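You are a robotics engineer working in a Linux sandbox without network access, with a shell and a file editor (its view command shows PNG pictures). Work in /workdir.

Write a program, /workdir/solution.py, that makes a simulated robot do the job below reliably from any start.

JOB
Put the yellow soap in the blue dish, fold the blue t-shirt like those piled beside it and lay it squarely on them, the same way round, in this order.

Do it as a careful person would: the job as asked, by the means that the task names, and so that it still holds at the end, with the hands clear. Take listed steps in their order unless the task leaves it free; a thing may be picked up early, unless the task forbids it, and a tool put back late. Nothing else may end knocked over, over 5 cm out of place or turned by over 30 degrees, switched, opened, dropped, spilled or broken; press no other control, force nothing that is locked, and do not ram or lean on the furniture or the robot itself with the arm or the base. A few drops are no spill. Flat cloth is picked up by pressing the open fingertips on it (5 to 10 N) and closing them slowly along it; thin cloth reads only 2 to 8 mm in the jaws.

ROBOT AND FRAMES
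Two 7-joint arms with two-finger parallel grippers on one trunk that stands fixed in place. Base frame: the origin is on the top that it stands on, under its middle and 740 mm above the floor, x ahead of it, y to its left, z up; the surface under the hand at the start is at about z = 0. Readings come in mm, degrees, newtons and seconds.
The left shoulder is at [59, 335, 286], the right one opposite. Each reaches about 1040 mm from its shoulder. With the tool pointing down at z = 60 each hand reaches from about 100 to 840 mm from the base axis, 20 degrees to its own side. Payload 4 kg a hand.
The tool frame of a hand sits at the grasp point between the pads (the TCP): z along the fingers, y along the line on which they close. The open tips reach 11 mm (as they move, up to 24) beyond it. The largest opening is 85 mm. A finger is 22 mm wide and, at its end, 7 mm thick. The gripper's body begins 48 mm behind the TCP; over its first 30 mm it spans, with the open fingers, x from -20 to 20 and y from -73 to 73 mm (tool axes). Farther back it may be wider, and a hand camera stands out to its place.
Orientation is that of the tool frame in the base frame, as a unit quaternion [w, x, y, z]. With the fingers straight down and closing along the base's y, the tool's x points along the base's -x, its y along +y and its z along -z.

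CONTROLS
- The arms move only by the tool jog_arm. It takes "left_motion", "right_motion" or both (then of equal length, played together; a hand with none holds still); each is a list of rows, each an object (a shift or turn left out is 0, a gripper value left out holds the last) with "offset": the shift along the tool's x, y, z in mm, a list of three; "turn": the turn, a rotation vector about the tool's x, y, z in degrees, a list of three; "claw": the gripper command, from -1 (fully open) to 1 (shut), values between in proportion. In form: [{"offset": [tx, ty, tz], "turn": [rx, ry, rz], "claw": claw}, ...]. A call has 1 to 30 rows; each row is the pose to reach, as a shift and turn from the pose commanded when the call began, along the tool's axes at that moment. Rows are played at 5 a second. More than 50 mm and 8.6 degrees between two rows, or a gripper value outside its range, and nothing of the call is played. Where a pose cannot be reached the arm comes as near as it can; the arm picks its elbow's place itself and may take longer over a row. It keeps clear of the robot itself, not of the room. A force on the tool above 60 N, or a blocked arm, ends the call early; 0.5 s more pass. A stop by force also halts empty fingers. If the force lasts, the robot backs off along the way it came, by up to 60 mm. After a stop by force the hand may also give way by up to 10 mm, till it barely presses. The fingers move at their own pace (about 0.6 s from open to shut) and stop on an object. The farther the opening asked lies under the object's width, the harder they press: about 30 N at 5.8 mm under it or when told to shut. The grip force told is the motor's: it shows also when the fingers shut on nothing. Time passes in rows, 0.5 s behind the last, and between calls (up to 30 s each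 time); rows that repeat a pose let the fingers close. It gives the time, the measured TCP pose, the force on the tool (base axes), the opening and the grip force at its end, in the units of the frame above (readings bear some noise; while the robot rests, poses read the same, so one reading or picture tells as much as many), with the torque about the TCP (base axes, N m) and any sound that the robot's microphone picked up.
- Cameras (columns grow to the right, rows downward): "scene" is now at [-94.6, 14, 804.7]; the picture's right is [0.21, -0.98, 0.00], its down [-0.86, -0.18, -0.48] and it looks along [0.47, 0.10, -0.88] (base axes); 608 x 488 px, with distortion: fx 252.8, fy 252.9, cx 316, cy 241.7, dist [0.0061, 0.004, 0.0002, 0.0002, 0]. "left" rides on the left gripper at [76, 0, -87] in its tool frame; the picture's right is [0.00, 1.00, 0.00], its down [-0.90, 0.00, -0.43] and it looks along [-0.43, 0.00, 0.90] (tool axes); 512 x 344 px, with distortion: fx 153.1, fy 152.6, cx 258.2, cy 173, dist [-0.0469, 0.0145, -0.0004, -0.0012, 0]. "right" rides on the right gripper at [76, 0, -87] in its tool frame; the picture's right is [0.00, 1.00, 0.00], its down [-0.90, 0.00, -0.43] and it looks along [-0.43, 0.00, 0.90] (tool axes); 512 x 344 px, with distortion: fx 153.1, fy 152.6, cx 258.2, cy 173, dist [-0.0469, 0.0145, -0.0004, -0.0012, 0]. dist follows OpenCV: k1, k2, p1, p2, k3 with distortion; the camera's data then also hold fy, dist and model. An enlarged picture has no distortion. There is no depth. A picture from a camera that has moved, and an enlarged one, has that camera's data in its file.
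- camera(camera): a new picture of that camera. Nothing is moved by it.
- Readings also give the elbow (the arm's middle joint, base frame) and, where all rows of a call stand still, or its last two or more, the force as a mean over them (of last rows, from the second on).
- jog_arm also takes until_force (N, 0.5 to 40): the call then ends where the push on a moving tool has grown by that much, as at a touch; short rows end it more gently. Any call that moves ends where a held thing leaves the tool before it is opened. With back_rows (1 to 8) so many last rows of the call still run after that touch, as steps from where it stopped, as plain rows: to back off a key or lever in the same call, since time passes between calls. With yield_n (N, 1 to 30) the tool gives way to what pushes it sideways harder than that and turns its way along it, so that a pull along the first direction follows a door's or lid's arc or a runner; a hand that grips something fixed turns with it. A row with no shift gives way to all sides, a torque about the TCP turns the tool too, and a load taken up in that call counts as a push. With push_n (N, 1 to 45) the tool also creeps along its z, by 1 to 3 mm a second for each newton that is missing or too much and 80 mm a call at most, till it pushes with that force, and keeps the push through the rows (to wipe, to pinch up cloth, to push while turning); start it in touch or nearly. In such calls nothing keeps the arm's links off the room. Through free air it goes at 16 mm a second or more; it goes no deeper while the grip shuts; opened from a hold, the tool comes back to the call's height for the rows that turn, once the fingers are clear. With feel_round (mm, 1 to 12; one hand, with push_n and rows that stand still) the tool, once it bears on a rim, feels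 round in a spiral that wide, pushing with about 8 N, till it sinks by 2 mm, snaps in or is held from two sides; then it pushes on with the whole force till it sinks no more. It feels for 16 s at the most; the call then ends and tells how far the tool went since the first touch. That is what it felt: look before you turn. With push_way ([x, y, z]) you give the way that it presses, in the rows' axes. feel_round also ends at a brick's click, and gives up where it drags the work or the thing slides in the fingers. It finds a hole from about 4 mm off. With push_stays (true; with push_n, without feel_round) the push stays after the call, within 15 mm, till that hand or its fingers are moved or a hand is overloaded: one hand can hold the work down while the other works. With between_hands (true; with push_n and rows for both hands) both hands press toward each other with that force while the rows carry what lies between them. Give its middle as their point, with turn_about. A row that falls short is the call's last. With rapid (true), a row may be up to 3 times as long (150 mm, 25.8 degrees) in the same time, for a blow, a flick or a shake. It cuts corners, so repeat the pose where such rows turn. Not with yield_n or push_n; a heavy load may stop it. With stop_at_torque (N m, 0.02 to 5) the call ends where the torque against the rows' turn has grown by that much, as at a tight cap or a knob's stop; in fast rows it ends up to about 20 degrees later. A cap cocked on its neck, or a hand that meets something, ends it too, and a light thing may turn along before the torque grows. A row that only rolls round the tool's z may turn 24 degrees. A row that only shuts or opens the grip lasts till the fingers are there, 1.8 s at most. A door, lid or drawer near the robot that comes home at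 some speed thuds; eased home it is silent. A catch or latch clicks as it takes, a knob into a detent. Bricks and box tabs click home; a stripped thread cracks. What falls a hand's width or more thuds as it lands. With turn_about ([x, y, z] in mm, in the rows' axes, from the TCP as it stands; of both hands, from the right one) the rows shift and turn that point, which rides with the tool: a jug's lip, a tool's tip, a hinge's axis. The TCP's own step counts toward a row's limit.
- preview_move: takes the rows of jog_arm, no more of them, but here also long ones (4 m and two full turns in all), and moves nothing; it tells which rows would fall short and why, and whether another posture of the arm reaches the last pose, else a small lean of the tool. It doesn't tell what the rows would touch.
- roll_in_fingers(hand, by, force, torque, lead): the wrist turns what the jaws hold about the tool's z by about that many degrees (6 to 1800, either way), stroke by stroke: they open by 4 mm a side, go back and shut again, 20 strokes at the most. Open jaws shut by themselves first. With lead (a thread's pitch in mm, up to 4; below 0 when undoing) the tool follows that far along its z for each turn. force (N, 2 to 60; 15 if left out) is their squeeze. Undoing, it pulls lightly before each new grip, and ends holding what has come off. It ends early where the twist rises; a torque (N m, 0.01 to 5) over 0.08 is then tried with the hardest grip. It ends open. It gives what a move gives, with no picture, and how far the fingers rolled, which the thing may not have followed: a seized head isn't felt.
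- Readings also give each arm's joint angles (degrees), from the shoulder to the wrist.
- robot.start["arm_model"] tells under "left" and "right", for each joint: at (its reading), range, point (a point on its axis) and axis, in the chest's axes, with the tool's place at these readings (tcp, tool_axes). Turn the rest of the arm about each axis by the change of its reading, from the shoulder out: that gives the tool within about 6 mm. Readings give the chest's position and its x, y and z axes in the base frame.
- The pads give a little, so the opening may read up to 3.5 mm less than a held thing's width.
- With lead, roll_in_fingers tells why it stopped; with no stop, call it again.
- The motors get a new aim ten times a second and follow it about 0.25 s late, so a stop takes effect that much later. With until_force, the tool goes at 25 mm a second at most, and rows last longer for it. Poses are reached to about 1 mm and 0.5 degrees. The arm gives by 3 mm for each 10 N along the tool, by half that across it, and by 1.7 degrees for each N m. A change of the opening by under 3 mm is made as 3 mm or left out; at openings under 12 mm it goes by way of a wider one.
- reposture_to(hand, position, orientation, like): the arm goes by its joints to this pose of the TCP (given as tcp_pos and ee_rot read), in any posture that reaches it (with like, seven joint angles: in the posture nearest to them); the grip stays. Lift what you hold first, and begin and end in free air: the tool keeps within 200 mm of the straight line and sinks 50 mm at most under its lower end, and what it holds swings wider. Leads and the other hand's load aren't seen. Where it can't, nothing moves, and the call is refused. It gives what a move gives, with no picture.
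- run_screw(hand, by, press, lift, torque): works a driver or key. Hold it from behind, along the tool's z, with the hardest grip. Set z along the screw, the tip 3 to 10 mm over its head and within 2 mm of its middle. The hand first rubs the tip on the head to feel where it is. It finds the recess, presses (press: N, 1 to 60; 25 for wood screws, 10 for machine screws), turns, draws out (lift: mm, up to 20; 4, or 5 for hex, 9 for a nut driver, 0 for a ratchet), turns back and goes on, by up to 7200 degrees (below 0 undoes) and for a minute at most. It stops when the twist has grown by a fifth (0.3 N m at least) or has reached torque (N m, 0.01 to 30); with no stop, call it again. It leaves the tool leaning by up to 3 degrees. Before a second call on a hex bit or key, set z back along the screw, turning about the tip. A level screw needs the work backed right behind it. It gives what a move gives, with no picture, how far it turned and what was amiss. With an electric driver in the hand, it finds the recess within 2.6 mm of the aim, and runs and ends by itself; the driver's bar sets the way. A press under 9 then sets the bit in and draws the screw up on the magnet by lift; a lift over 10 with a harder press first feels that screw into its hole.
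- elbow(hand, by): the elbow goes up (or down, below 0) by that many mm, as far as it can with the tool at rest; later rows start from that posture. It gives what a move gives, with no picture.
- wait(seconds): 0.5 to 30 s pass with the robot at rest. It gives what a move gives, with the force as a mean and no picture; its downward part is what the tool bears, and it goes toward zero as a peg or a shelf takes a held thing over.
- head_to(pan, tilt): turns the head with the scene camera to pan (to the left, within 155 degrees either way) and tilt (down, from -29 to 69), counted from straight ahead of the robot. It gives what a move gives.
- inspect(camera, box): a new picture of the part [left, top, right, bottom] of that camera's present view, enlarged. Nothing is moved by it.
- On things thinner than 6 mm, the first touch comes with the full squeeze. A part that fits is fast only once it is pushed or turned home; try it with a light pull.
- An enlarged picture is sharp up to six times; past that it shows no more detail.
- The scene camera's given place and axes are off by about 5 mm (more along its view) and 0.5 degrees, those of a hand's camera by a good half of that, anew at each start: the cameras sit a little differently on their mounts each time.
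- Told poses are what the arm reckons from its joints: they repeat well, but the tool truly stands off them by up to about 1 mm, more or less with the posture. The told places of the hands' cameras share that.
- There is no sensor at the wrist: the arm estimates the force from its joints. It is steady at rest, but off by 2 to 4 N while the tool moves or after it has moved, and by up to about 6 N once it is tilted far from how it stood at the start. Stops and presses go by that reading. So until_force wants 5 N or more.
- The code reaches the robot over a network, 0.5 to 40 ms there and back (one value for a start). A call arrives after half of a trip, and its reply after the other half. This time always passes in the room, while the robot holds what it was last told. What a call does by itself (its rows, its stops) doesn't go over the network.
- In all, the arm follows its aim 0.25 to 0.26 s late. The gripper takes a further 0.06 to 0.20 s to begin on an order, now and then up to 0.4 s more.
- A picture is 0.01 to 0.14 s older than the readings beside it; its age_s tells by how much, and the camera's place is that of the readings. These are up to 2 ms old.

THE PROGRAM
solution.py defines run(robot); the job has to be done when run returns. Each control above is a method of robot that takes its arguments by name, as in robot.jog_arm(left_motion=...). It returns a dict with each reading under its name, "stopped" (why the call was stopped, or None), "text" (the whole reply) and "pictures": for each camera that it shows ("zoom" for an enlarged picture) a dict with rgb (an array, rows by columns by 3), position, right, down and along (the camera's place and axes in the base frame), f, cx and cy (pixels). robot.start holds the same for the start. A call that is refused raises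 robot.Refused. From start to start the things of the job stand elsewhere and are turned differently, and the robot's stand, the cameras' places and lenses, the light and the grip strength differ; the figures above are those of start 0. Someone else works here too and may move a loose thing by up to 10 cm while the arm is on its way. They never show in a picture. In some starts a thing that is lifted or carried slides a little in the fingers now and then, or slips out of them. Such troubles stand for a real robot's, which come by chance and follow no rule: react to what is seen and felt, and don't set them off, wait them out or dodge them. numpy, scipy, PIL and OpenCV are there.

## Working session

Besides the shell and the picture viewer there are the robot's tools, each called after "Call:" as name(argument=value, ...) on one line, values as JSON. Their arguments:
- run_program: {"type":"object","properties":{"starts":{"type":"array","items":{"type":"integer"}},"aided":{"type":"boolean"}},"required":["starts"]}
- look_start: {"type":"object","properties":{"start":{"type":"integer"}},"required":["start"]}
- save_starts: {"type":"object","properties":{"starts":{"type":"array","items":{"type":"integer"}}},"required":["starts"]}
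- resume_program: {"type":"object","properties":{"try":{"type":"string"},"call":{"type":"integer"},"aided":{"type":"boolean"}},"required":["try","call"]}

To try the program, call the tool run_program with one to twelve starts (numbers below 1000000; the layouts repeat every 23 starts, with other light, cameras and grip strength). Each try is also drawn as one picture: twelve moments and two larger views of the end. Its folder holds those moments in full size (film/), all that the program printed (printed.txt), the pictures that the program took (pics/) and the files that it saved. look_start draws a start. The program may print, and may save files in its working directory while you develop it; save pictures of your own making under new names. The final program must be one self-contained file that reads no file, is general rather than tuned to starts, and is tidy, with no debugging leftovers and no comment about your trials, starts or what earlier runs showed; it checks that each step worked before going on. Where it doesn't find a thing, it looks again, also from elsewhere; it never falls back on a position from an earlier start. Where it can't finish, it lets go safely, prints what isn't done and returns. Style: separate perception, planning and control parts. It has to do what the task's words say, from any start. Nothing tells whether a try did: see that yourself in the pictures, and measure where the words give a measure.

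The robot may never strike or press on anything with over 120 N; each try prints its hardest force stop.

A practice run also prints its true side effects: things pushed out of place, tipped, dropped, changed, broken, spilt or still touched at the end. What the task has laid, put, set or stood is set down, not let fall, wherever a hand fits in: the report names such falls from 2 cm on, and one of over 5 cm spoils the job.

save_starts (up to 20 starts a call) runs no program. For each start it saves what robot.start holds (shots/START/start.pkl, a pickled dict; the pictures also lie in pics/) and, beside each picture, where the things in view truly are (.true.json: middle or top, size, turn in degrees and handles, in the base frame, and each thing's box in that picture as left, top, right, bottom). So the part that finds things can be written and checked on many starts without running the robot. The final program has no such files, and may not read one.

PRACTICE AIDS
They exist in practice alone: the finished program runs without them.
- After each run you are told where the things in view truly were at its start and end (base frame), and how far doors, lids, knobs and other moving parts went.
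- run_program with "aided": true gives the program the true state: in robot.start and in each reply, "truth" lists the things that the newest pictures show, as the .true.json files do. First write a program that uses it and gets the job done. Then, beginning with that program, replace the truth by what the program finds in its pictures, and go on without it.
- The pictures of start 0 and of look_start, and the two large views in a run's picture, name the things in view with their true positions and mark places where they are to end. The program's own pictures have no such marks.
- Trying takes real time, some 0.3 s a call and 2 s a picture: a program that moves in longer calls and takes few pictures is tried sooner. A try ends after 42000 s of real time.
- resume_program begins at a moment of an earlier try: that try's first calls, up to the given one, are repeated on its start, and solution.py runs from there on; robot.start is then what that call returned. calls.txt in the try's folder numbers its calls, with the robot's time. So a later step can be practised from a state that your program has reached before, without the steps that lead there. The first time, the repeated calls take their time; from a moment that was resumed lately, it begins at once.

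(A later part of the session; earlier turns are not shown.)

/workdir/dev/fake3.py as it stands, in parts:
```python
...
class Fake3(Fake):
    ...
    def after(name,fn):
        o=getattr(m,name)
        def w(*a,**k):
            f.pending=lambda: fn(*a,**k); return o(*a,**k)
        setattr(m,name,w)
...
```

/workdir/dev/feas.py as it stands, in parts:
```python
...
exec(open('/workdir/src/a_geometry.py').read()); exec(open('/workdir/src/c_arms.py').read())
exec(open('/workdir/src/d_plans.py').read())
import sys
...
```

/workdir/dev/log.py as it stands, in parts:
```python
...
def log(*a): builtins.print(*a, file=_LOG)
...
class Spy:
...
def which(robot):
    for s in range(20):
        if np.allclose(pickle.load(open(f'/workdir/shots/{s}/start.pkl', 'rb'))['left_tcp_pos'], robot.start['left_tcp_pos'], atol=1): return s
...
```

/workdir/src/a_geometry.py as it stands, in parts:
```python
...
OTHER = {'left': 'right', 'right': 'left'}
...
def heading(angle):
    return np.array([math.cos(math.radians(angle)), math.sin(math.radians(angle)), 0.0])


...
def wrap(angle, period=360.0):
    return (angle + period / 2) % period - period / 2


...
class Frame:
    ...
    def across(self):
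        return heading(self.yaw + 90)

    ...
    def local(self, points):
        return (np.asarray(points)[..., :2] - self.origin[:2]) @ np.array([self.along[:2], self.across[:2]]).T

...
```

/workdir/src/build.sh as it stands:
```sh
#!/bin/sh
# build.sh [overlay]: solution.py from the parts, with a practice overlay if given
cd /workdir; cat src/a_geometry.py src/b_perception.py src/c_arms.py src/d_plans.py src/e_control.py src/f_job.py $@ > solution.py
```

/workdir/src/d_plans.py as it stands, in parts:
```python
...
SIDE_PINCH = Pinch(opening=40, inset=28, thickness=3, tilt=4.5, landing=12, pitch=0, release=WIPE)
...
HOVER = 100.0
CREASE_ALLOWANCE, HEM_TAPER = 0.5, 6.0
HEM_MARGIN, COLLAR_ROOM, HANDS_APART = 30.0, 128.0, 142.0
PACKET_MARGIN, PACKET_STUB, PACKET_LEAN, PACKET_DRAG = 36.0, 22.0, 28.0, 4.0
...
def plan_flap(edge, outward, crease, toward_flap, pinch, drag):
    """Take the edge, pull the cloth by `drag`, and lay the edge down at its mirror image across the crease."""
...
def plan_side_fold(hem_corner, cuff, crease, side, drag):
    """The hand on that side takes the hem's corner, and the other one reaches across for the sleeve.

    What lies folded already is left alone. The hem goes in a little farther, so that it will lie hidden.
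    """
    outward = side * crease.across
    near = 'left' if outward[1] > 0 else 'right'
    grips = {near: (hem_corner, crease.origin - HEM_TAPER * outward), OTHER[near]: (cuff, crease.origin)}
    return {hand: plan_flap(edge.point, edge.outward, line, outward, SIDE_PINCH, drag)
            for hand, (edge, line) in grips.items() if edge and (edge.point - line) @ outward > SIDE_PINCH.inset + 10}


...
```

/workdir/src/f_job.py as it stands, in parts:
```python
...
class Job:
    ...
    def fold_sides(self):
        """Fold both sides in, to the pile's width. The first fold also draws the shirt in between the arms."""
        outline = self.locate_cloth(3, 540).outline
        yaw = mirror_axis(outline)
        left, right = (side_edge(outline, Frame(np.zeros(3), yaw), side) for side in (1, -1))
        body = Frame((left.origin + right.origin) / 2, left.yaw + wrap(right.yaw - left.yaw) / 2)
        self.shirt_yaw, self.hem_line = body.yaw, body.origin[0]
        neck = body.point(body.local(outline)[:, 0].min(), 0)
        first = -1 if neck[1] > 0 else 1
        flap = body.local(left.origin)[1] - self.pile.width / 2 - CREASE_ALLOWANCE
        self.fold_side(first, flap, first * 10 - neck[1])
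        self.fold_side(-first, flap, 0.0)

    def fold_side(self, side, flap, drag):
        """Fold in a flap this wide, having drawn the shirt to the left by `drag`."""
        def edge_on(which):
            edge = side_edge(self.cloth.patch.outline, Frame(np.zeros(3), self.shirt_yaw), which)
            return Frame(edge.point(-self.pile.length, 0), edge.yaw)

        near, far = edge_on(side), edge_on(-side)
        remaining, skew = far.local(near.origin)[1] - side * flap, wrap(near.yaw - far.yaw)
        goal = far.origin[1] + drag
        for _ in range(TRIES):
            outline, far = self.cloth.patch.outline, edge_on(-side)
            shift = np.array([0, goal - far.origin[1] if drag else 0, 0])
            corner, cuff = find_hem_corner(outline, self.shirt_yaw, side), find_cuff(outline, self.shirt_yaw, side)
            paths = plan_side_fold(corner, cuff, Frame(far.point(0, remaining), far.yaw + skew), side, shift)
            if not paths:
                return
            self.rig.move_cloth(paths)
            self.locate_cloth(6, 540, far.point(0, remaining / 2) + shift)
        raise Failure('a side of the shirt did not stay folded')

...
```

```bash
cd /workdir; cat dev/ed.py; mkdir -p dev/src_024; cp src/* dev/src_024/; python - <<'E'
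import re
def sub(f,a,b):
    s=open(f).read(); assert s.count(a)==1,(f,a,s.count(a)); open(f,'w').write(s.replace(a,b))
f='/workdir/src/d_plans.py'
sub(f,"CREASE_ALLOWANCE, HEM_TAPER = 0.5, 6.0","SPREAD, HEM_TAPER, SHOULDER_TAPER = 4.0, 1.6, 2.5")
sub(f,'''    What lies folded already is left alone. The hem goes in a little farther, so that it will lie hidden.
    """
    outward = side * crease.across
    near = 'left' if outward[1] > 0 else 'right'
    grips = {near: (hem_corner, crease.origin - HEM_TAPER * outward), OTHER[near]: (cuff, crease.origin)}
    return {hand: plan_flap(edge.point, edge.outward, line, outward, SIDE_PINCH, drag)
            for hand, (edge, line) in grips.items() if edge and (edge.point - line) @ outward > SIDE_PINCH.inset + 10}
''','''    What lies folded already is left alone. The crease slants inward at both ends, which spread when the shirt hangs.
    """
    near = 'left' if side * crease.across[1] > 0 else 'right'
    paths = {}
    for hand, edge, slant in ((near, hem_corner, -HEM_TAPER), (OTHER[near], cuff, SHOULDER_TAPER)):
        outward = heading(crease.yaw + side * (90 + slant))
        if edge and (edge.point - crease.origin) @ outward > SIDE_PINCH.inset + 10:
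            paths[hand] = plan_flap(edge.point, edge.outward, crease.origin, outward, SIDE_PINCH, drag)
    return paths
''')
f='/workdir/src/f_job.py'
sub(f,'''        flap = body.local(left.origin)[1] - self.pile.width / 2 - CREASE_ALLOWANCE
        self.fold_side(first, flap, first * 10 - neck[1])
        self.fold_side(-first, flap, 0.0)

    def fold_side(self, side, flap, drag):
        """Fold in a flap this wide, having drawn the shirt to the left by `drag`."""
''','''        width = self.pile.width - SPREAD
        self.fold_side(first, body.local(left.origin)[1] + width / 2, first * 10 - neck[1])
        self.fold_side(-first, width, 0.0)

    def fold_side(self, side, width, drag):
        """Fold this side in so that this width remains, having drawn the shirt to the left by `drag`."""
''')
sub(f,"remaining, skew = far.local(near.origin)[1] - side * flap, wrap(near.yaw - far.yaw)","remaining, skew = side * width, wrap(near.yaw - far.yaw)")
E
cat > dev/o_v9.py <<'E'
_fs = find_swing
def find_swing(before, after, strip):
    a = _fs(before, after, strip); log('SWING', round(a, 2), 'neck shift', round(-math.radians(a) * 445, 1))
    pickle.dump((before.picture, after.picture, (strip.origin, strip.yaw, strip.length, strip.width), dict(TRUTH)), open('swing.pkl', 'wb')); return a
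_ps = Job.pile_shirt
def pile_shirt(self):
    try: _ps(self)
    except Failure as e: log('FAULT', e); raise
Job.pile_shirt = pile_shirt
_cc = Job.calibrate_camera
def calibrate_camera(self):
    _cc(self); log('CAL', {h: np.round(e, 1).tolist() for h, e in self.rig.camera_errors.items()})
Job.calibrate_camera = calibrate_camera
TABLE = {}
for ks, v in (((17, 13, 0), (1.5, 28)), ((10, 5, 3), (1.5, 34)), ((18, 12, 16), (3.0, 28)), ((4, 8, 19), (3.0, 34))):
    for k in ks: TABLE[k] = dict(SHOULDER_TAPER=v[0], PACKET_LEAN=float(v[1]))
_run = run
def run(robot):
    v = TABLE.get(which(robot), {}); globals().update(v); log('VARIANT', *v.values())
    try: _run(Spy(robot))
    except Exception: log(traceback.format_exc())
E
src/build.sh dev/log.py dev/o_v9.py; mkdir -p /tmp/f; cd /tmp/f; for s in 4 5 10 13; do python /workdir/dev/fake3.py $s; grep -E "VARIANT|FAULT|Error|SEEN blue" log.txt | cut -c1-70; done
```

```text
def sub(path, *pairs):
    s=open(path).read()
    for a,b in pairs:
        assert s.count(a)==1,(path,a,s.count(a)); s=s.replace(a,b)
    open(path,'w').write(s)
def between(path,a,b,new):
    s=open(path).read(); i=s.index(a); j=s.index(b,i) if b else len(s); open(path,'w').write(s[:i]+new+s[j:])
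4 time 305 [111, 146, 186, 225, 284] calls 102 repostures 29 cpu 15 back (-50, 2) wide (730, 94) low (205, 90) []
VARIANT 3.0 34.0
SEEN blue t-shirt [314, 61] [0, 520, 552] truth {'centre': [301, 69, 2
SEEN blue t-shirt [311, 98] [0, 512, 388] truth {'centre': [301, 69, 2
SEEN blue t-shirt [312, 26] [0, 512, 242] truth {'centre': [301, 69, 2
SEEN blue t-shirt [233, 9] [0, 256, 230] truth {'centre': [301, 69, 2]
SEEN blue t-shirt [445, 100] [0, 238, 212] truth {'centre': [301, 69, 
SEEN blue t-shirt [226, 537] [0, 258, 234] truth {'centre': [301, 69, 
5 time 313 [117, 152, 193, 232, 291] calls 104 repostures 31 cpu 11 back (-130, 6) wide (803, 97) low (205, 92) []
VARIANT 1.5 34.0
SEEN blue t-shirt [314, 61] [0, 520, 552] truth {'centre': [301, 69, 2
SEEN blue t-shirt [310, 98] [0, 512, 388] truth {'centre': [301, 69, 2
SEEN blue t-shirt [311, 27] [0, 512, 242] truth {'centre': [301, 69, 2
SEEN blue t-shirt [233, 9] [0, 256, 230] truth {'centre': [301, 69, 2]
SEEN blue t-shirt [445, 100] [0, 238, 212] truth {'centre': [301, 69, 
SEEN blue t-shirt [251, 546] [0, 292, 284] truth {'centre': [301, 69, 
10 time 309 [112, 146, 188, 226, 287] calls 102 repostures 29 cpu 11 back (-64, 84) wide (712, 99) low (205, 90) []
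VARIANT 1.5 34.0
SEEN blue t-shirt [314, 61] [0, 520, 552] truth {'centre': [301, 69, 2
SEEN blue t-shirt [311, 98] [0, 512, 388] truth {'centre': [301, 69, 2
SEEN blue t-shirt [311, 27] [0, 512, 242] truth {'centre': [301, 69, 2
SEEN blue t-shirt [233, 9] [0, 256, 230] truth {'centre': [301, 69, 2]
SEEN blue t-shirt [444, 100] [0, 240, 212] truth {'centre': [301, 69, 
SEEN blue t-shirt [205, 531] [0, 240, 210] truth {'centre': [301, 69, 
13 time 303 [112, 147, 188, 227, 286] calls 101 repostures 28 cpu 12 back (-123, 16) wide (781, 94) low (219, 90) []
VARIANT 1.5 28.0
SEEN blue t-shirt [314, 61] [0, 520, 552] truth {'centre': [301, 69, 2
SEEN blue t-shirt [312, 98] [0, 510, 388] truth {'centre': [301, 69, 2
SEEN blue t-shirt [311, 26] [0, 512, 242] truth {'centre': [301, 69, 2
SEEN blue t-shirt [233, 9] [0, 256, 230] truth {'centre': [301, 69, 2]
SEEN blue t-shirt [445, 100] [0, 238, 212] truth {'centre': [301, 69, 
SEEN blue t-shirt [255, 558] [0, 290, 282] truth {'centre': [301, 69, 
```

Call:
run_program(starts=[63,36,69,79,74,49,87,35,62,73,54,65], aided=true)

```text
start 63: the program ran to its end; ended at 352 s after 121 calls; force stops 0; side effects: none; picture: runs/027_start63/film.png
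truly, at the start (base frame, mm): yellow soap middle [522.0, 422.0, 15.0], turned 103.0 degrees; stain soap dish top [495.0, 570.0, 4.0], turned 90.0 degrees; blue t-shirt middle [301.0, 69.0, 2.0], its own corners (two of the hem, then the upper outer ends) [[547.0, 269.0, 2.0], [573.0, -94.0, 3.0], [193.0, -213.0, 3.0], [155.0, 334.0, 3.0]], the middle of its top edge [78.0, 54.0, 2.0], 100% lying open; blue dish middle [495.0, 570.0, 11.0], turned 90.0 degrees; folded red t-shirt middle [247.0, 552.0, 31.0], turned 113.0 degrees; folded white t-shirt middle [244.0, 558.0, 10.0], turned 111.0 degrees
truly, at the end (base frame, mm): yellow soap middle [495.0, 567.0, 19.0], turned 180.0 degrees; stain soap dish top [495.0, 570.0, 4.0], turned 90.0 degrees; blue t-shirt middle [264.0, 553.0, 56.0], its own corners (two of the hem, then the upper outer ends) [[181.0, 465.0, 54.0], [167.0, 547.0, 46.0], [261.0, 495.0, 56.0], [198.0, 592.0, 55.0]], the middle of its top edge [149.0, 489.0, 43.0], 27% lying open; folded red t-shirt middle [247.0, 552.0, 31.0], turned 113.0 degrees; blue dish middle [495.0, 570.0, 11.0], turned 90.0 degrees; folded white t-shirt middle [244.0, 558.0, 10.0], turned 111.0 degrees

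start 36: the program ran to its end; ended at 348 s after 120 calls; force stops 0; side effects: none; picture: runs/027_start36/film.png
truly, at the start (base frame, mm): yellow soap middle [497.0, 340.0, 15.0], turned 123.0 degrees; stain soap dish top [495.0, 570.0, 4.0], turned 90.0 degrees; blue t-shirt middle [301.0, 69.0, 2.0], its own corners (two of the hem, then the upper outer ends) [[547.0, 270.0, 2.0], [573.0, -94.0, 3.0], [194.0, -213.0, 3.0], [155.0, 334.0, 3.0]], the middle of its top edge [78.0, 54.0, 2.0], 100% lying open; folded red t-shirt middle [252.0, 561.0, 31.0], turned 60.0 degrees; blue dish middle [495.0, 570.0, 11.0], turned 90.0 degrees; folded white t-shirt middle [258.0, 563.0, 10.0], turned 57.0 degrees
truly, at the end (base frame, mm): yellow soap middle [492.0, 569.0, 19.0], turned 180.0 degrees; stain soap dish top [493.0, 570.0, 4.0], turned 90.0 degrees; blue t-shirt middle [251.0, 558.0, 55.0], its own corners (two of the hem, then the upper outer ends) [[110.0, 541.0, 46.0], [207.0, 668.0, 45.0], [189.0, 537.0, 66.0], [244.0, 619.0, 48.0]], the middle of its top edge [142.0, 613.0, 41.0], 28% lying open; folded red t-shirt middle [252.0, 561.0, 31.0], turned 60.0 degrees; blue dish middle [493.0, 570.0, 11.0], turned 90.0 degrees; folded white t-shirt middle [258.0, 563.0, 10.0], turned 57.0 degrees

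start 69: the program ran to its end; ended at 373 s after 136 calls; force stops 0; side effects: none; picture: runs/027_start69/film.png
truly, at the start (base frame, mm): yellow soap middle [492.0, 411.0, 15.0], turned 65.0 degrees; stain soap dish top [495.0, 570.0, 4.0], turned 90.0 degrees; blue t-shirt middle [301.0, 69.0, 2.0], its own corners (two of the hem, then the upper outer ends) [[547.0, 269.0, 2.0], [573.0, -94.0, 3.0], [193.0, -213.0, 3.0], [155.0, 334.0, 3.0]], the middle of its top edge [78.0, 54.0, 2.0], 100% lying open; blue dish middle [495.0, 570.0, 11.0], turned 90.0 degrees; folded red t-shirt middle [199.0, 526.0, 31.0], turned 95.0 degrees; folded white t-shirt middle [197.0, 531.0, 10.0], turned 92.0 degrees
truly, at the end (base frame, mm): yellow soap middle [495.0, 567.0, 19.0], turned 0.0 degrees; stain soap dish top [495.0, 570.0, 4.0], turned 90.0 degrees; blue t-shirt middle [207.0, 528.0, 56.0], its own corners (two of the hem, then the upper outer ends) [[102.0, 454.0, 52.0], [119.0, 596.0, 48.0], [147.0, 485.0, 66.0], [176.0, 567.0, 47.0]], the middle of its top edge [74.0, 524.0, 38.0], 28% lying open; blue dish middle [495.0, 570.0, 11.0], turned 90.0 degrees; folded red t-shirt middle [199.0, 526.0, 31.0], turned 95.0 degrees; folded white t-shirt middle [197.0, 531.0, 10.0], turned 92.0 degrees

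start 79: the program ran to its end; ended at 417 s after 166 calls; force stops 0; side effects: none; picture: runs/027_start79/film.png
truly, at the start (base frame, mm): yellow soap middle [436.0, 415.0, 15.0], turned 83.0 degrees; stain soap dish top [495.0, 570.0, 4.0], turned 90.0 degrees; blue t-shirt middle [301.0, 69.0, 2.0], its own corners (two of the hem, then the upper outer ends) [[547.0, 269.0, 2.0], [573.0, -94.0, 3.0], [193.0, -213.0, 3.0], [155.0, 334.0, 3.0]], the middle of its top edge [78.0, 54.0, 2.0], 100% lying open; blue dish middle [495.0, 570.0, 11.0], turned 90.0 degrees; folded red t-shirt middle [210.0, 531.0, 31.0], turned 91.0 degrees; folded white t-shirt middle [212.0, 539.0, 10.0], turned 88.0 degrees
truly, at the end (base frame, mm): yellow soap middle [497.0, 567.0, 19.0], turned -180.0 degrees; stain soap dish top [496.0, 571.0, 4.0], turned 90.0 degrees; blue t-shirt middle [215.0, 530.0, 56.0], its own corners (two of the hem, then the upper outer ends) [[101.0, 469.0, 52.0], [127.0, 588.0, 44.0], [166.0, 481.0, 62.0], [176.0, 588.0, 56.0]], the middle of its top edge [93.0, 524.0, 42.0], 27% lying open; blue dish middle [496.0, 571.0, 11.0], turned 90.0 degrees; folded red t-shirt middle [210.0, 531.0, 31.0], turned 91.0 degrees; folded white t-shirt middle [212.0, 539.0, 10.0], turned 88.0 degrees

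start 74: the program ran to its end; ended at 360 s after 123 calls; force stops 0; side effects: none; picture: runs/027_start74/film.png
truly, at the start (base frame, mm): yellow soap middle [496.0, 413.0, 15.0], turned 75.0 degrees; stain soap dish top [495.0, 570.0, 4.0], turned 90.0 degrees; blue t-shirt middle [301.0, 69.0, 2.0], its own corners (two of the hem, then the upper outer ends) [[547.0, 270.0, 2.0], [573.0, -94.0, 3.0], [194.0, -213.0, 3.0], [155.0, 334.0, 3.0]], the middle of its top edge [78.0, 54.0, 2.0], 100% lying open; blue dish middle [495.0, 570.0, 11.0], turned 90.0 degrees; folded red t-shirt middle [248.0, 542.0, 31.0], turned 122.0 degrees; folded white t-shirt middle [246.0, 550.0, 10.0], turned 119.0 degrees
truly, at the end (base frame, mm): yellow soap middle [497.0, 568.0, 19.0], turned -180.0 degrees; stain soap dish top [495.0, 570.0, 4.0], turned 90.0 degrees; blue t-shirt middle [274.0, 555.0, 58.0], its own corners (two of the hem, then the upper outer ends) [[223.0, 452.0, 44.0], [188.0, 546.0, 45.0], [239.0, 483.0, 62.0], [224.0, 574.0, 55.0]], the middle of its top edge [168.0, 488.0, 44.0], 26% lying open; folded red t-shirt middle [248.0, 542.0, 31.0], turned 122.0 degrees; blue dish middle [495.0, 570.0, 11.0], turned 90.0 degrees; folded white t-shirt middle [246.0, 550.0, 10.0], turned 119.0 degrees

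start 49: the program ran to its end; ended at 355 s after 121 calls; force stops 0; side effects: none; picture: runs/027_start49/film.png
truly, at the start (base frame, mm): yellow soap middle [528.0, 432.0, 15.0], turned 123.0 degrees; stain soap dish top [495.0, 570.0, 4.0], turned 90.0 degrees; blue t-shirt middle [301.0, 69.0, 2.0], its own corners (two of the hem, then the upper outer ends) [[547.0, 269.0, 2.0], [573.0, -94.0, 3.0], [193.0, -213.0, 3.0], [155.0, 334.0, 3.0]], the middle of its top edge [78.0, 54.0, 2.0], 100% lying open; folded red t-shirt middle [265.0, 534.0, 31.0], turned 68.0 degrees; folded white t-shirt middle [269.0, 538.0, 10.0], turned 66.0 degrees; blue dish middle [495.0, 570.0, 11.0], turned 90.0 degrees
truly, at the end (base frame, mm): yellow soap middle [497.0, 567.0, 19.0], turned -180.0 degrees; stain soap dish top [496.0, 570.0, 4.0], turned 90.0 degrees; blue t-shirt middle [268.0, 534.0, 55.0], its own corners (two of the hem, then the upper outer ends) [[148.0, 518.0, 43.0], [195.0, 628.0, 47.0], [201.0, 509.0, 61.0], [246.0, 605.0, 52.0]], the middle of its top edge [153.0, 584.0, 40.0], 27% lying open; folded red t-shirt middle [264.0, 534.0, 31.0], turned 68.0 degrees; folded white t-shirt middle [269.0, 538.0, 10.0], turned 66.0 degrees; blue dish middle [496.0, 570.0, 11.0], turned 90.0 degrees

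start 87: the program ran to its end; ended at 368 s after 135 calls; force stops 0; side effects: none; picture: runs/027_start87/film.png
truly, at the start (base frame, mm): yellow soap middle [520.0, 395.0, 15.0], turned 102.0 degrees; stain soap dish top [495.0, 570.0, 4.0], turned 90.0 degrees; blue t-shirt middle [301.0, 69.0, 2.0], its own corners (two of the hem, then the upper outer ends) [[547.0, 269.0, 2.0], [573.0, -94.0, 3.0], [193.0, -213.0, 3.0], [155.0, 334.0, 3.0]], the middle of its top edge [78.0, 54.0, 2.0], 100% lying open; blue dish middle [495.0, 570.0, 11.0], turned 90.0 degrees; folded red t-shirt middle [238.0, 541.0, 31.0], turned 101.0 degrees; folded white t-shirt middle [235.0, 543.0, 10.0], turned 98.0 degrees
truly, at the end (base frame, mm): yellow soap middle [496.0, 567.0, 19.0], turned -180.0 degrees; stain soap dish top [495.0, 570.0, 4.0], turned 90.0 degrees; blue t-shirt middle [244.0, 542.0, 56.0], its own corners (two of the hem, then the upper outer ends) [[151.0, 466.0, 49.0], [146.0, 575.0, 45.0], [203.0, 484.0, 72.0], [192.0, 576.0, 55.0]], the middle of its top edge [125.0, 514.0, 43.0], 27% lying open; folded red t-shirt middle [238.0, 541.0, 31.0], turned 101.0 degrees; blue dish middle [495.0, 570.0, 11.0], turned 90.0 degrees; folded white t-shirt middle [235.0, 543.0, 10.0], turned 98.0 degrees

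start 35: the program ran to its end; ended at 349 s after 120 calls; force stops 0; side effects: none; picture: runs/027_start35/film.png
truly, at the start (base frame, mm): yellow soap middle [507.0, 430.0, 15.0], turned 118.0 degrees; stain soap dish top [495.0, 570.0, 4.0], turned 90.0 degrees; blue t-shirt middle [301.0, 69.0, 2.0], its own corners (two of the hem, then the upper outer ends) [[547.0, 269.0, 2.0], [573.0, -94.0, 3.0], [193.0, -213.0, 3.0], [155.0, 334.0, 3.0]], the middle of its top edge [78.0, 54.0, 2.0], 100% lying open; folded red t-shirt middle [243.0, 542.0, 31.0], turned 67.0 degrees; blue dish middle [495.0, 570.0, 11.0], turned 90.0 degrees; folded white t-shirt middle [248.0, 545.0, 10.0], turned 65.0 degrees
truly, at the end (base frame, mm): yellow soap middle [496.0, 568.0, 19.0], turned -180.0 degrees; stain soap dish top [495.0, 570.0, 4.0], turned 90.0 degrees; blue t-shirt middle [250.0, 537.0, 55.0], its own corners (two of the hem, then the upper outer ends) [[121.0, 511.0, 46.0], [187.0, 622.0, 45.0], [175.0, 508.0, 61.0], [232.0, 592.0, 51.0]], the middle of its top edge [127.0, 587.0, 37.0], 28% lying open; folded red t-shirt middle [243.0, 542.0, 31.0], turned 67.0 degrees; blue dish middle [495.0, 570.0, 11.0], turned 90.0 degrees; folded white t-shirt middle [248.0, 545.0, 10.0], turned 65.0 degrees

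start 62: the program ran to its end; ended at 362 s after 120 calls; force stops 0; side effects: none; picture: runs/027_start62/film.png
truly, at the start (base frame, mm): yellow soap middle [478.0, 393.0, 15.0], turned 86.0 degrees; stain soap dish top [495.0, 570.0, 4.0], turned 90.0 degrees; blue t-shirt middle [301.0, 69.0, 2.0], its own corners (two of the hem, then the upper outer ends) [[547.0, 269.0, 2.0], [573.0, -94.0, 3.0], [193.0, -213.0, 3.0], [155.0, 334.0, 3.0]], the middle of its top edge [78.0, 54.0, 2.0], 100% lying open; blue dish middle [495.0, 570.0, 11.0], turned 90.0 degrees; folded red t-shirt middle [227.0, 518.0, 31.0], turned 84.0 degrees; folded white t-shirt middle [230.0, 531.0, 10.0], turned 81.0 degrees
truly, at the end (base frame, mm): yellow soap middle [491.0, 572.0, 19.0], turned 180.0 degrees; stain soap dish top [493.0, 570.0, 4.0], turned 90.0 degrees; blue t-shirt middle [228.0, 516.0, 55.0], its own corners (two of the hem, then the upper outer ends) [[111.0, 455.0, 52.0], [151.0, 579.0, 46.0], [176.0, 475.0, 59.0], [185.0, 575.0, 59.0]], the middle of its top edge [106.0, 534.0, 39.0], 28% lying open; folded red t-shirt middle [227.0, 518.0, 31.0], turned 84.0 degrees; blue dish middle [493.0, 570.0, 11.0], turned 90.0 degrees; folded white t-shirt middle [230.0, 531.0, 10.0], turned 81.0 degrees

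start 73: the program ran to its end; ended at 363 s after 135 calls; force stops 0; side effects: none; picture: runs/027_start73/film.png
truly, at the start (base frame, mm): yellow soap middle [401.0, 341.0, 15.0], turned 95.0 degrees; stain soap dish top [495.0, 570.0, 4.0], turned 90.0 degrees; blue t-shirt middle [301.0, 69.0, 2.0], its own corners (two of the hem, then the upper outer ends) [[547.0, 270.0, 2.0], [573.0, -94.0, 3.0], [194.0, -213.0, 3.0], [155.0, 334.0, 3.0]], the middle of its top edge [78.0, 54.0, 2.0], 100% lying open; blue dish middle [495.0, 570.0, 11.0], turned 90.0 degrees; folded red t-shirt middle [231.0, 537.0, 31.0], turned 82.0 degrees; folded white t-shirt middle [234.0, 552.0, 10.0], turned 79.0 degrees
truly, at the end (base frame, mm): yellow soap middle [493.0, 570.0, 19.0], turned -180.0 degrees; stain soap dish top [493.0, 570.0, 4.0], turned 90.0 degrees; blue t-shirt middle [245.0, 534.0, 56.0], its own corners (two of the hem, then the upper outer ends) [[114.0, 496.0, 47.0], [156.0, 585.0, 47.0], [195.0, 488.0, 63.0], [236.0, 599.0, 51.0]], the middle of its top edge [119.0, 550.0, 43.0], 26% lying open; folded red t-shirt middle [231.0, 537.0, 31.0], turned 82.0 degrees; blue dish middle [493.0, 570.0, 11.0], turned 90.0 degrees; folded white t-shirt middle [234.0, 552.0, 10.0], turned 79.0 degrees

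start 54: the program ran to its end; ended at 342 s after 120 calls; force stops 0; side effects: none; picture: runs/027_start54/film.png
truly, at the start (base frame, mm): yellow soap middle [450.0, 337.0, 15.0], turned 118.0 degrees; stain soap dish top [495.0, 570.0, 4.0], turned 90.0 degrees; blue t-shirt middle [301.0, 69.0, 2.0], its own corners (two of the hem, then the upper outer ends) [[547.0, 270.0, 2.0], [573.0, -94.0, 3.0], [194.0, -213.0, 3.0], [155.0, 334.0, 3.0]], the middle of its top edge [78.0, 54.0, 2.0], 100% lying open; folded red t-shirt middle [261.0, 531.0, 31.0], turned 104.0 degrees; blue dish middle [495.0, 570.0, 11.0], turned 90.0 degrees; folded white t-shirt middle [258.0, 533.0, 10.0], turned 101.0 degrees
truly, at the end (base frame, mm): yellow soap middle [495.0, 567.0, 19.0], turned 180.0 degrees; stain soap dish top [495.0, 570.0, 4.0], turned 90.0 degrees; blue t-shirt middle [276.0, 537.0, 58.0], its own corners (two of the hem, then the upper outer ends) [[188.0, 441.0, 46.0], [175.0, 559.0, 46.0], [245.0, 470.0, 69.0], [224.0, 582.0, 62.0]], the middle of its top edge [147.0, 503.0, 43.0], 27% lying open; folded red t-shirt middle [261.0, 531.0, 31.0], turned 104.0 degrees; folded white t-shirt middle [258.0, 533.0, 10.0], turned 101.0 degrees; blue dish middle [495.0, 570.0, 11.0], turned 90.0 degrees

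start 65: the program ran to its end; ended at 357 s after 122 calls; force stops 0; side effects: none; picture: runs/027_start65/film.png
truly, at the start (base frame, mm): yellow soap middle [530.0, 360.0, 15.0], turned 65.0 degrees; stain soap dish top [495.0, 570.0, 4.0], turned 90.0 degrees; blue t-shirt middle [301.0, 69.0, 2.0], its own corners (two of the hem, then the upper outer ends) [[547.0, 270.0, 2.0], [573.0, -94.0, 3.0], [194.0, -213.0, 3.0], [155.0, 334.0, 3.0]], the middle of its top edge [78.0, 54.0, 2.0], 100% lying open; blue dish middle [495.0, 570.0, 11.0], turned 90.0 degrees; folded red t-shirt middle [248.0, 544.0, 31.0], turned 105.0 degrees; folded white t-shirt middle [246.0, 546.0, 10.0], turned 103.0 degrees
truly, at the end (base frame, mm): yellow soap middle [495.0, 567.0, 19.0], turned 180.0 degrees; stain soap dish top [495.0, 570.0, 4.0], turned 90.0 degrees; blue t-shirt middle [257.0, 545.0, 56.0], its own corners (two of the hem, then the upper outer ends) [[169.0, 468.0, 44.0], [143.0, 581.0, 45.0], [229.0, 476.0, 63.0], [202.0, 614.0, 62.0]], the middle of its top edge [143.0, 487.0, 41.0], 26% lying open; folded red t-shirt middle [248.0, 544.0, 31.0], turned 105.0 degrees; blue dish middle [495.0, 570.0, 11.0], turned 90.0 degrees; folded white t-shirt middle [246.0, 546.0, 10.0], turned 103.0 degrees
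```

```bash
cd /workdir; python dev/prof.py 027 | sed 's/, /,/g'; python dev/wvar.py 027 | sed 's/, /,/g' | head -15; grep -H -E "FAULT|SWING|left the|Trace|REFUSED" runs/027_*/log.txt | cut -c1-200; python dev/cl.py 027 4 420 170 -1 63 36 69 79 74 49 87 35 62 73 54 65
```

```text
027  35 yaw -23 strip [178,199,199] table [202,200,189] slv [-68,67] | pile [199,205,207] R 3 L 5 slv [-58,41] hem [-76,52] st [5,2] n [-3,-4] off [-1,1] len 242 fill 0.89 z 88 g 13 
027  36 yaw -30 strip [193,205,203] table [207,204,196] slv [-60,70] | pile [204,224,233] R 9 L 20 slv [-49,49] hem [-84,74] st [6,10] n [-6,-10] off [-3,-2] len 242 fill 0.86 z 78 g 16 
027  49 yaw -22 strip [186,194,194] table [198,192,190] slv [-67,75] | pile [193,209,214] R 11 L 10 slv [-51,55] hem [-63,56] st [6,3] n [0,5] off [1,3] len 239 fill 0.89 z 80 g 11 
027  54 yaw  14 strip [184,206,203] table [209,199,189] slv [-60,64] | pile [205,206,207] R -2 L 4 slv [-56,57] hem [-68,49] st [5,3] n [3,0] off [5,2] len 244 fill 0.89 z 79 g 16 
027  62 yaw  -6 strip [174,193,203] table [201,203,198] slv [-58,71] | pile [198,212,223] R 16 L 9 slv [-47,54] hem [-73,54] st [8,5] n [5,3] off [-3,-1] len 235 fill 0.88 z 80 g 14 
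027  63 yaw  23 strip [184,201,203] table [201,189,178] slv [-58,64] | pile [199,197,201] R 3 L -1 slv [-48,67] hem [-36,43] st [3,1] n [0,-20] off [8,-8] len 244 fill 0.91 z 77 g 19 
027  65 yaw  15 strip [175,184,186] table [193,195,189] slv [-62,95] | pile [188,203,205] R -2 L 19 slv [-57,82] hem [-45,71] st [4,7] n [-18,-28] off [6,0] len 238 fill 0.88 z 78 g 12 
027  69 yaw   5 strip [186,201,200] table [206,197,188] slv [-55,63] | pile [198,217,222] R 1 L 22 slv [-42,38] hem [-70,70] st [3,9] n [2,9] off [-1,5] len 240 fill 0.87 z 82 g 10 
027  73 yaw  -8 strip [177,199,197] table [202,197,191] slv [-62,61] | pile [204,204,206] R -2 L 4 slv [-54,61] hem [-55,38] st [3,3] n [-1,-3] off [5,1] len 242 fill 0.90 z 78 g 19 
027  74 yaw  32 strip [184,203,201] table [209,200,188] slv [-54,64] | pile [201,201,200] R -3 L 3 slv [-41,43] hem [-58,40] st [6,4] n [2,-3] off [20,-3] len 239 fill 0.88 z 84 g 36 
027  79 yaw   1 strip [178,194,204] table [199,198,191] slv [-54,71] | pile [196,207,210] R 5 L 9 slv [-47,59] hem [-57,61] st [3,5] n [-2,-5] off [3,-1] len 234 fill 0.89 z 82 g 14 
027  87 yaw  11 strip [188,204,203] table [205,200,192] slv [-60,59] | pile [203,213,219] R 6 L 10 slv [-47,45] hem [-54,54] st [4,4] n [-1,-5] off [4,-1] len 233 fill 0.91 z 81 g 14 
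 mean strip [182,199,199] table [203,198,190] pile [199,208,212] [5,7,10]
027 35 pile [208,208] w [366,280,202] flaps [86,78] neck to L,R,skew [184,182,0] [184,95,0] [104,99,0] strip [178,199,199] end [199,205,207]
027 36 pile [215,214] w [371,291,206] flaps [79,85] neck to L,R,skew [185,186,0] [185,108,0] [93,114,0] strip [193,205,203] end [204,224,233]
027 49 pile [212,212] w [367,284,195] flaps [83,89] neck to L,R,skew [187,181,0] [187,99,-1] [93,102,0] strip [186,194,194] end [193,209,214]
027 54 pile [214,213] w [367,286,209] flaps [81,77] neck to L,R,skew [183,183,0] [183,106,-1] [107,109,-1] strip [184,206,203] end [205,206,207]
027 62 pile [209,210] w [364,282,194] flaps [83,87] neck to L,R,skew [182,181,0] [182,93,1] [78,104,3] strip [174,193,203] end [198,212,223]
027 63 pile [213,213] w [367,291,204] flaps [75,87] neck to L,R,skew [186,180,0] [186,104,0] [94,107,1] strip [184,201,203] end [199,197,201]
027 65 pile [211,210] w [364,286,186] flaps [77,100] neck to L,R,skew [177,186,0] [178,110,0] [69,115,1] strip [175,184,186] end [188,203,205]
027 69 pile [210,209] w [364,279,204] flaps [86,75] neck to L,R,skew [185,181,0] [185,96,0] [104,102,0] strip [186,201,200] end [198,217,222]
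027 73 pile [211,211] w [367,286,202] flaps [81,83] neck to L,R,skew [185,183,0] [187,102,-1] [99,105,-1] strip [177,199,197] end [204,204,206]
027 74 pile [211,211] w [365,285,206] flaps [80,79] neck to L,R,skew [184,179,0] [183,102,0] [100,109,-1] strip [184,203,201] end [201,201,200]
027 79 pile [210,211] w [364,280,196] flaps [84,83] neck to L,R,skew [185,180,0] [184,92,1] [84,100,3] strip [178,194,204] end [196,207,210]
027 87 pile [211,211] w [365,283,206] flaps [82,78] neck to L,R,skew [185,181,0] [186,99,-1] [104,103,0] strip [188,204,203] end [203,213,219]
        pw    w0    w1    w2    sS    sM    sH    aF    aM    aC    bF    bM    bC   slv
mean   211   366   284   201   182   199   199   203   198   190   199   208   212   128
sd     1.9   1.9   3.9   6.4   5.5   5.9   4.9   4.7   4.2   4.8   4.9   6.9   9.6  11.1
runs/027_start35/log.txt:SWING 0.48 neck shift -3.8
runs/027_start35/log.txt:93 jog t=263.6 real=2739 R[431, 100, 116] F[2, 0, 2] w=85.2 g=0.0 E119 stopped in row 3 (right hand): the held thing left the tool; the commanded pose is now the measured one
runs/027_start36/log.txt:SWING 0.11 neck shift -0.8
runs/027_start49/log.txt:SWING -0.64 neck shift 5.0
runs/027_start49/log.txt:94 jog t=259.5 real=2562 R[432, 100, 108] F[1, 0, 0] w=85.2 g=0.0 E120 stopped in row 3 (right hand): the held thing left the tool; the commanded pose is now the measured one
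runs/027_start54/log.txt:SWING -0.6 neck shift 4.7
runs/027_start54/log.txt:93 jog t=244.5 real=2762 R[434, 99, 109] F[1, -2, 0] w=84.7 g=0.0 E118 stopped in row 3 (right hand): the held thing left the tool; the commanded pose is now the measured one
runs/027_start62/log.txt:SWING 0.0 neck shift -0.0
runs/027_start62/log.txt:93 jog t=259.6 real=2674 R[432, 98, 108] F[-1, 1, 1] w=84.7 g=0.0 E120 stopped in row 3 (right hand): the held thing left the tool; the commanded pose is now the measured one
runs/027_start63/log.txt:SWING -1.16 neck shift 9.0
runs/027_start63/log.txt:94 jog t=258.8 real=2709 R[433, 98, 107] F[-3, 0, -2] w=85.3 g=0.1 E120 stopped in row 3 (right hand): the held thing left the tool; the commanded pose is now the measured one
runs/027_start65/log.txt:SWING 0.6 neck shift -4.7
runs/027_start65/log.txt:95 jog t=261.0 real=2735 R[438, 99, 108] F[0, 1, 1] w=85.0 g=0.0 E120 stopped in row 3 (right hand): the held thing left the tool; the commanded pose is now the measured one
runs/027_start69/log.txt:34 jog t=85.5 real=235 L[492, 420, 73] F[2, -2, 0] w=0.0 g=18.7 E292 stopped in row 5 (left hand): the held thing left the tool; the commanded pose is now the measured one
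runs/027_start69/log.txt:SWING -0.4 neck shift 3.1
runs/027_start69/log.txt:109 jog t=273.5 real=2712 R[431, 100, 108] F[-2, 0, 0] w=85.2 g=0.0 E120 stopped in row 3 (right hand): the held thing left the tool; the commanded pose is now the measured on
runs/027_start73/log.txt:34 jog t=81.4 real=229 L[413, 362, 72] F[-1, -1, 1] w=0.0 g=3.0 E255 stopped in row 4 (left hand): the held thing left the tool; the commanded pose is now the measured one
runs/027_start73/log.txt:SWING 0.75 neck shift -5.8
runs/027_start74/log.txt:SWING 0.14 neck shift -1.1
runs/027_start74/log.txt:96 jog t=264.1 real=2779 R[437, 98, 108] F[2, 0, -2] w=85.3 g=0.0 E119 stopped in row 3 (right hand): the held thing left the tool; the commanded pose is now the measured one
runs/027_start79/log.txt:33 jog t=86.5 real=248 L[491, 482, 73] F[0, 1, 1] w=8.8 g=3.2 E299 stopped in row 15 (left hand): the held thing left the tool; the commanded pose is now the measured one
runs/027_start79/log.txt:48 jog t=107.1 real=304 L[495, 478, 73] F[0, 0, 1] w=0.0 g=31.2 E288 stopped in row 6 (left hand): the held thing left the tool; the commanded pose is now the measured one
runs/027_start79/log.txt:63 jog t=128.8 real=364 L[491, 472, 73] F[1, 0, 2] w=22.8 g=2.7 E286 stopped in row 4 (left hand): the held thing left the tool; the commanded pose is now the measured one
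runs/027_start79/log.txt:SWING -0.96 neck shift 7.4
runs/027_start79/log.txt:139 jog t=315.6 real=2749 R[433, 101, 108] F[-1, 2, 1] w=85.3 g=0.1 E120 stopped in row 3 (right hand): the held thing left the tool; the commanded pose is now the measured on
runs/027_start87/log.txt:33 jog t=90.3 real=269 L[515, 422, 73] F[-2, 1, 1] w=19.3 g=2.7 E303 stopped in row 5 (left hand): the held thing left the tool; the commanded pose is now the measured one
runs/027_start87/log.txt:SWING 0.23 neck shift -1.8
runs/027_start87/log.txt:108 jog t=273.1 real=2789 R[434, 100, 108] F[-1, 3, -2] w=85.1 g=0.0 E119 stopped in row 3 (right hand): the held thing left the tool; the commanded pose is now the measured o
```

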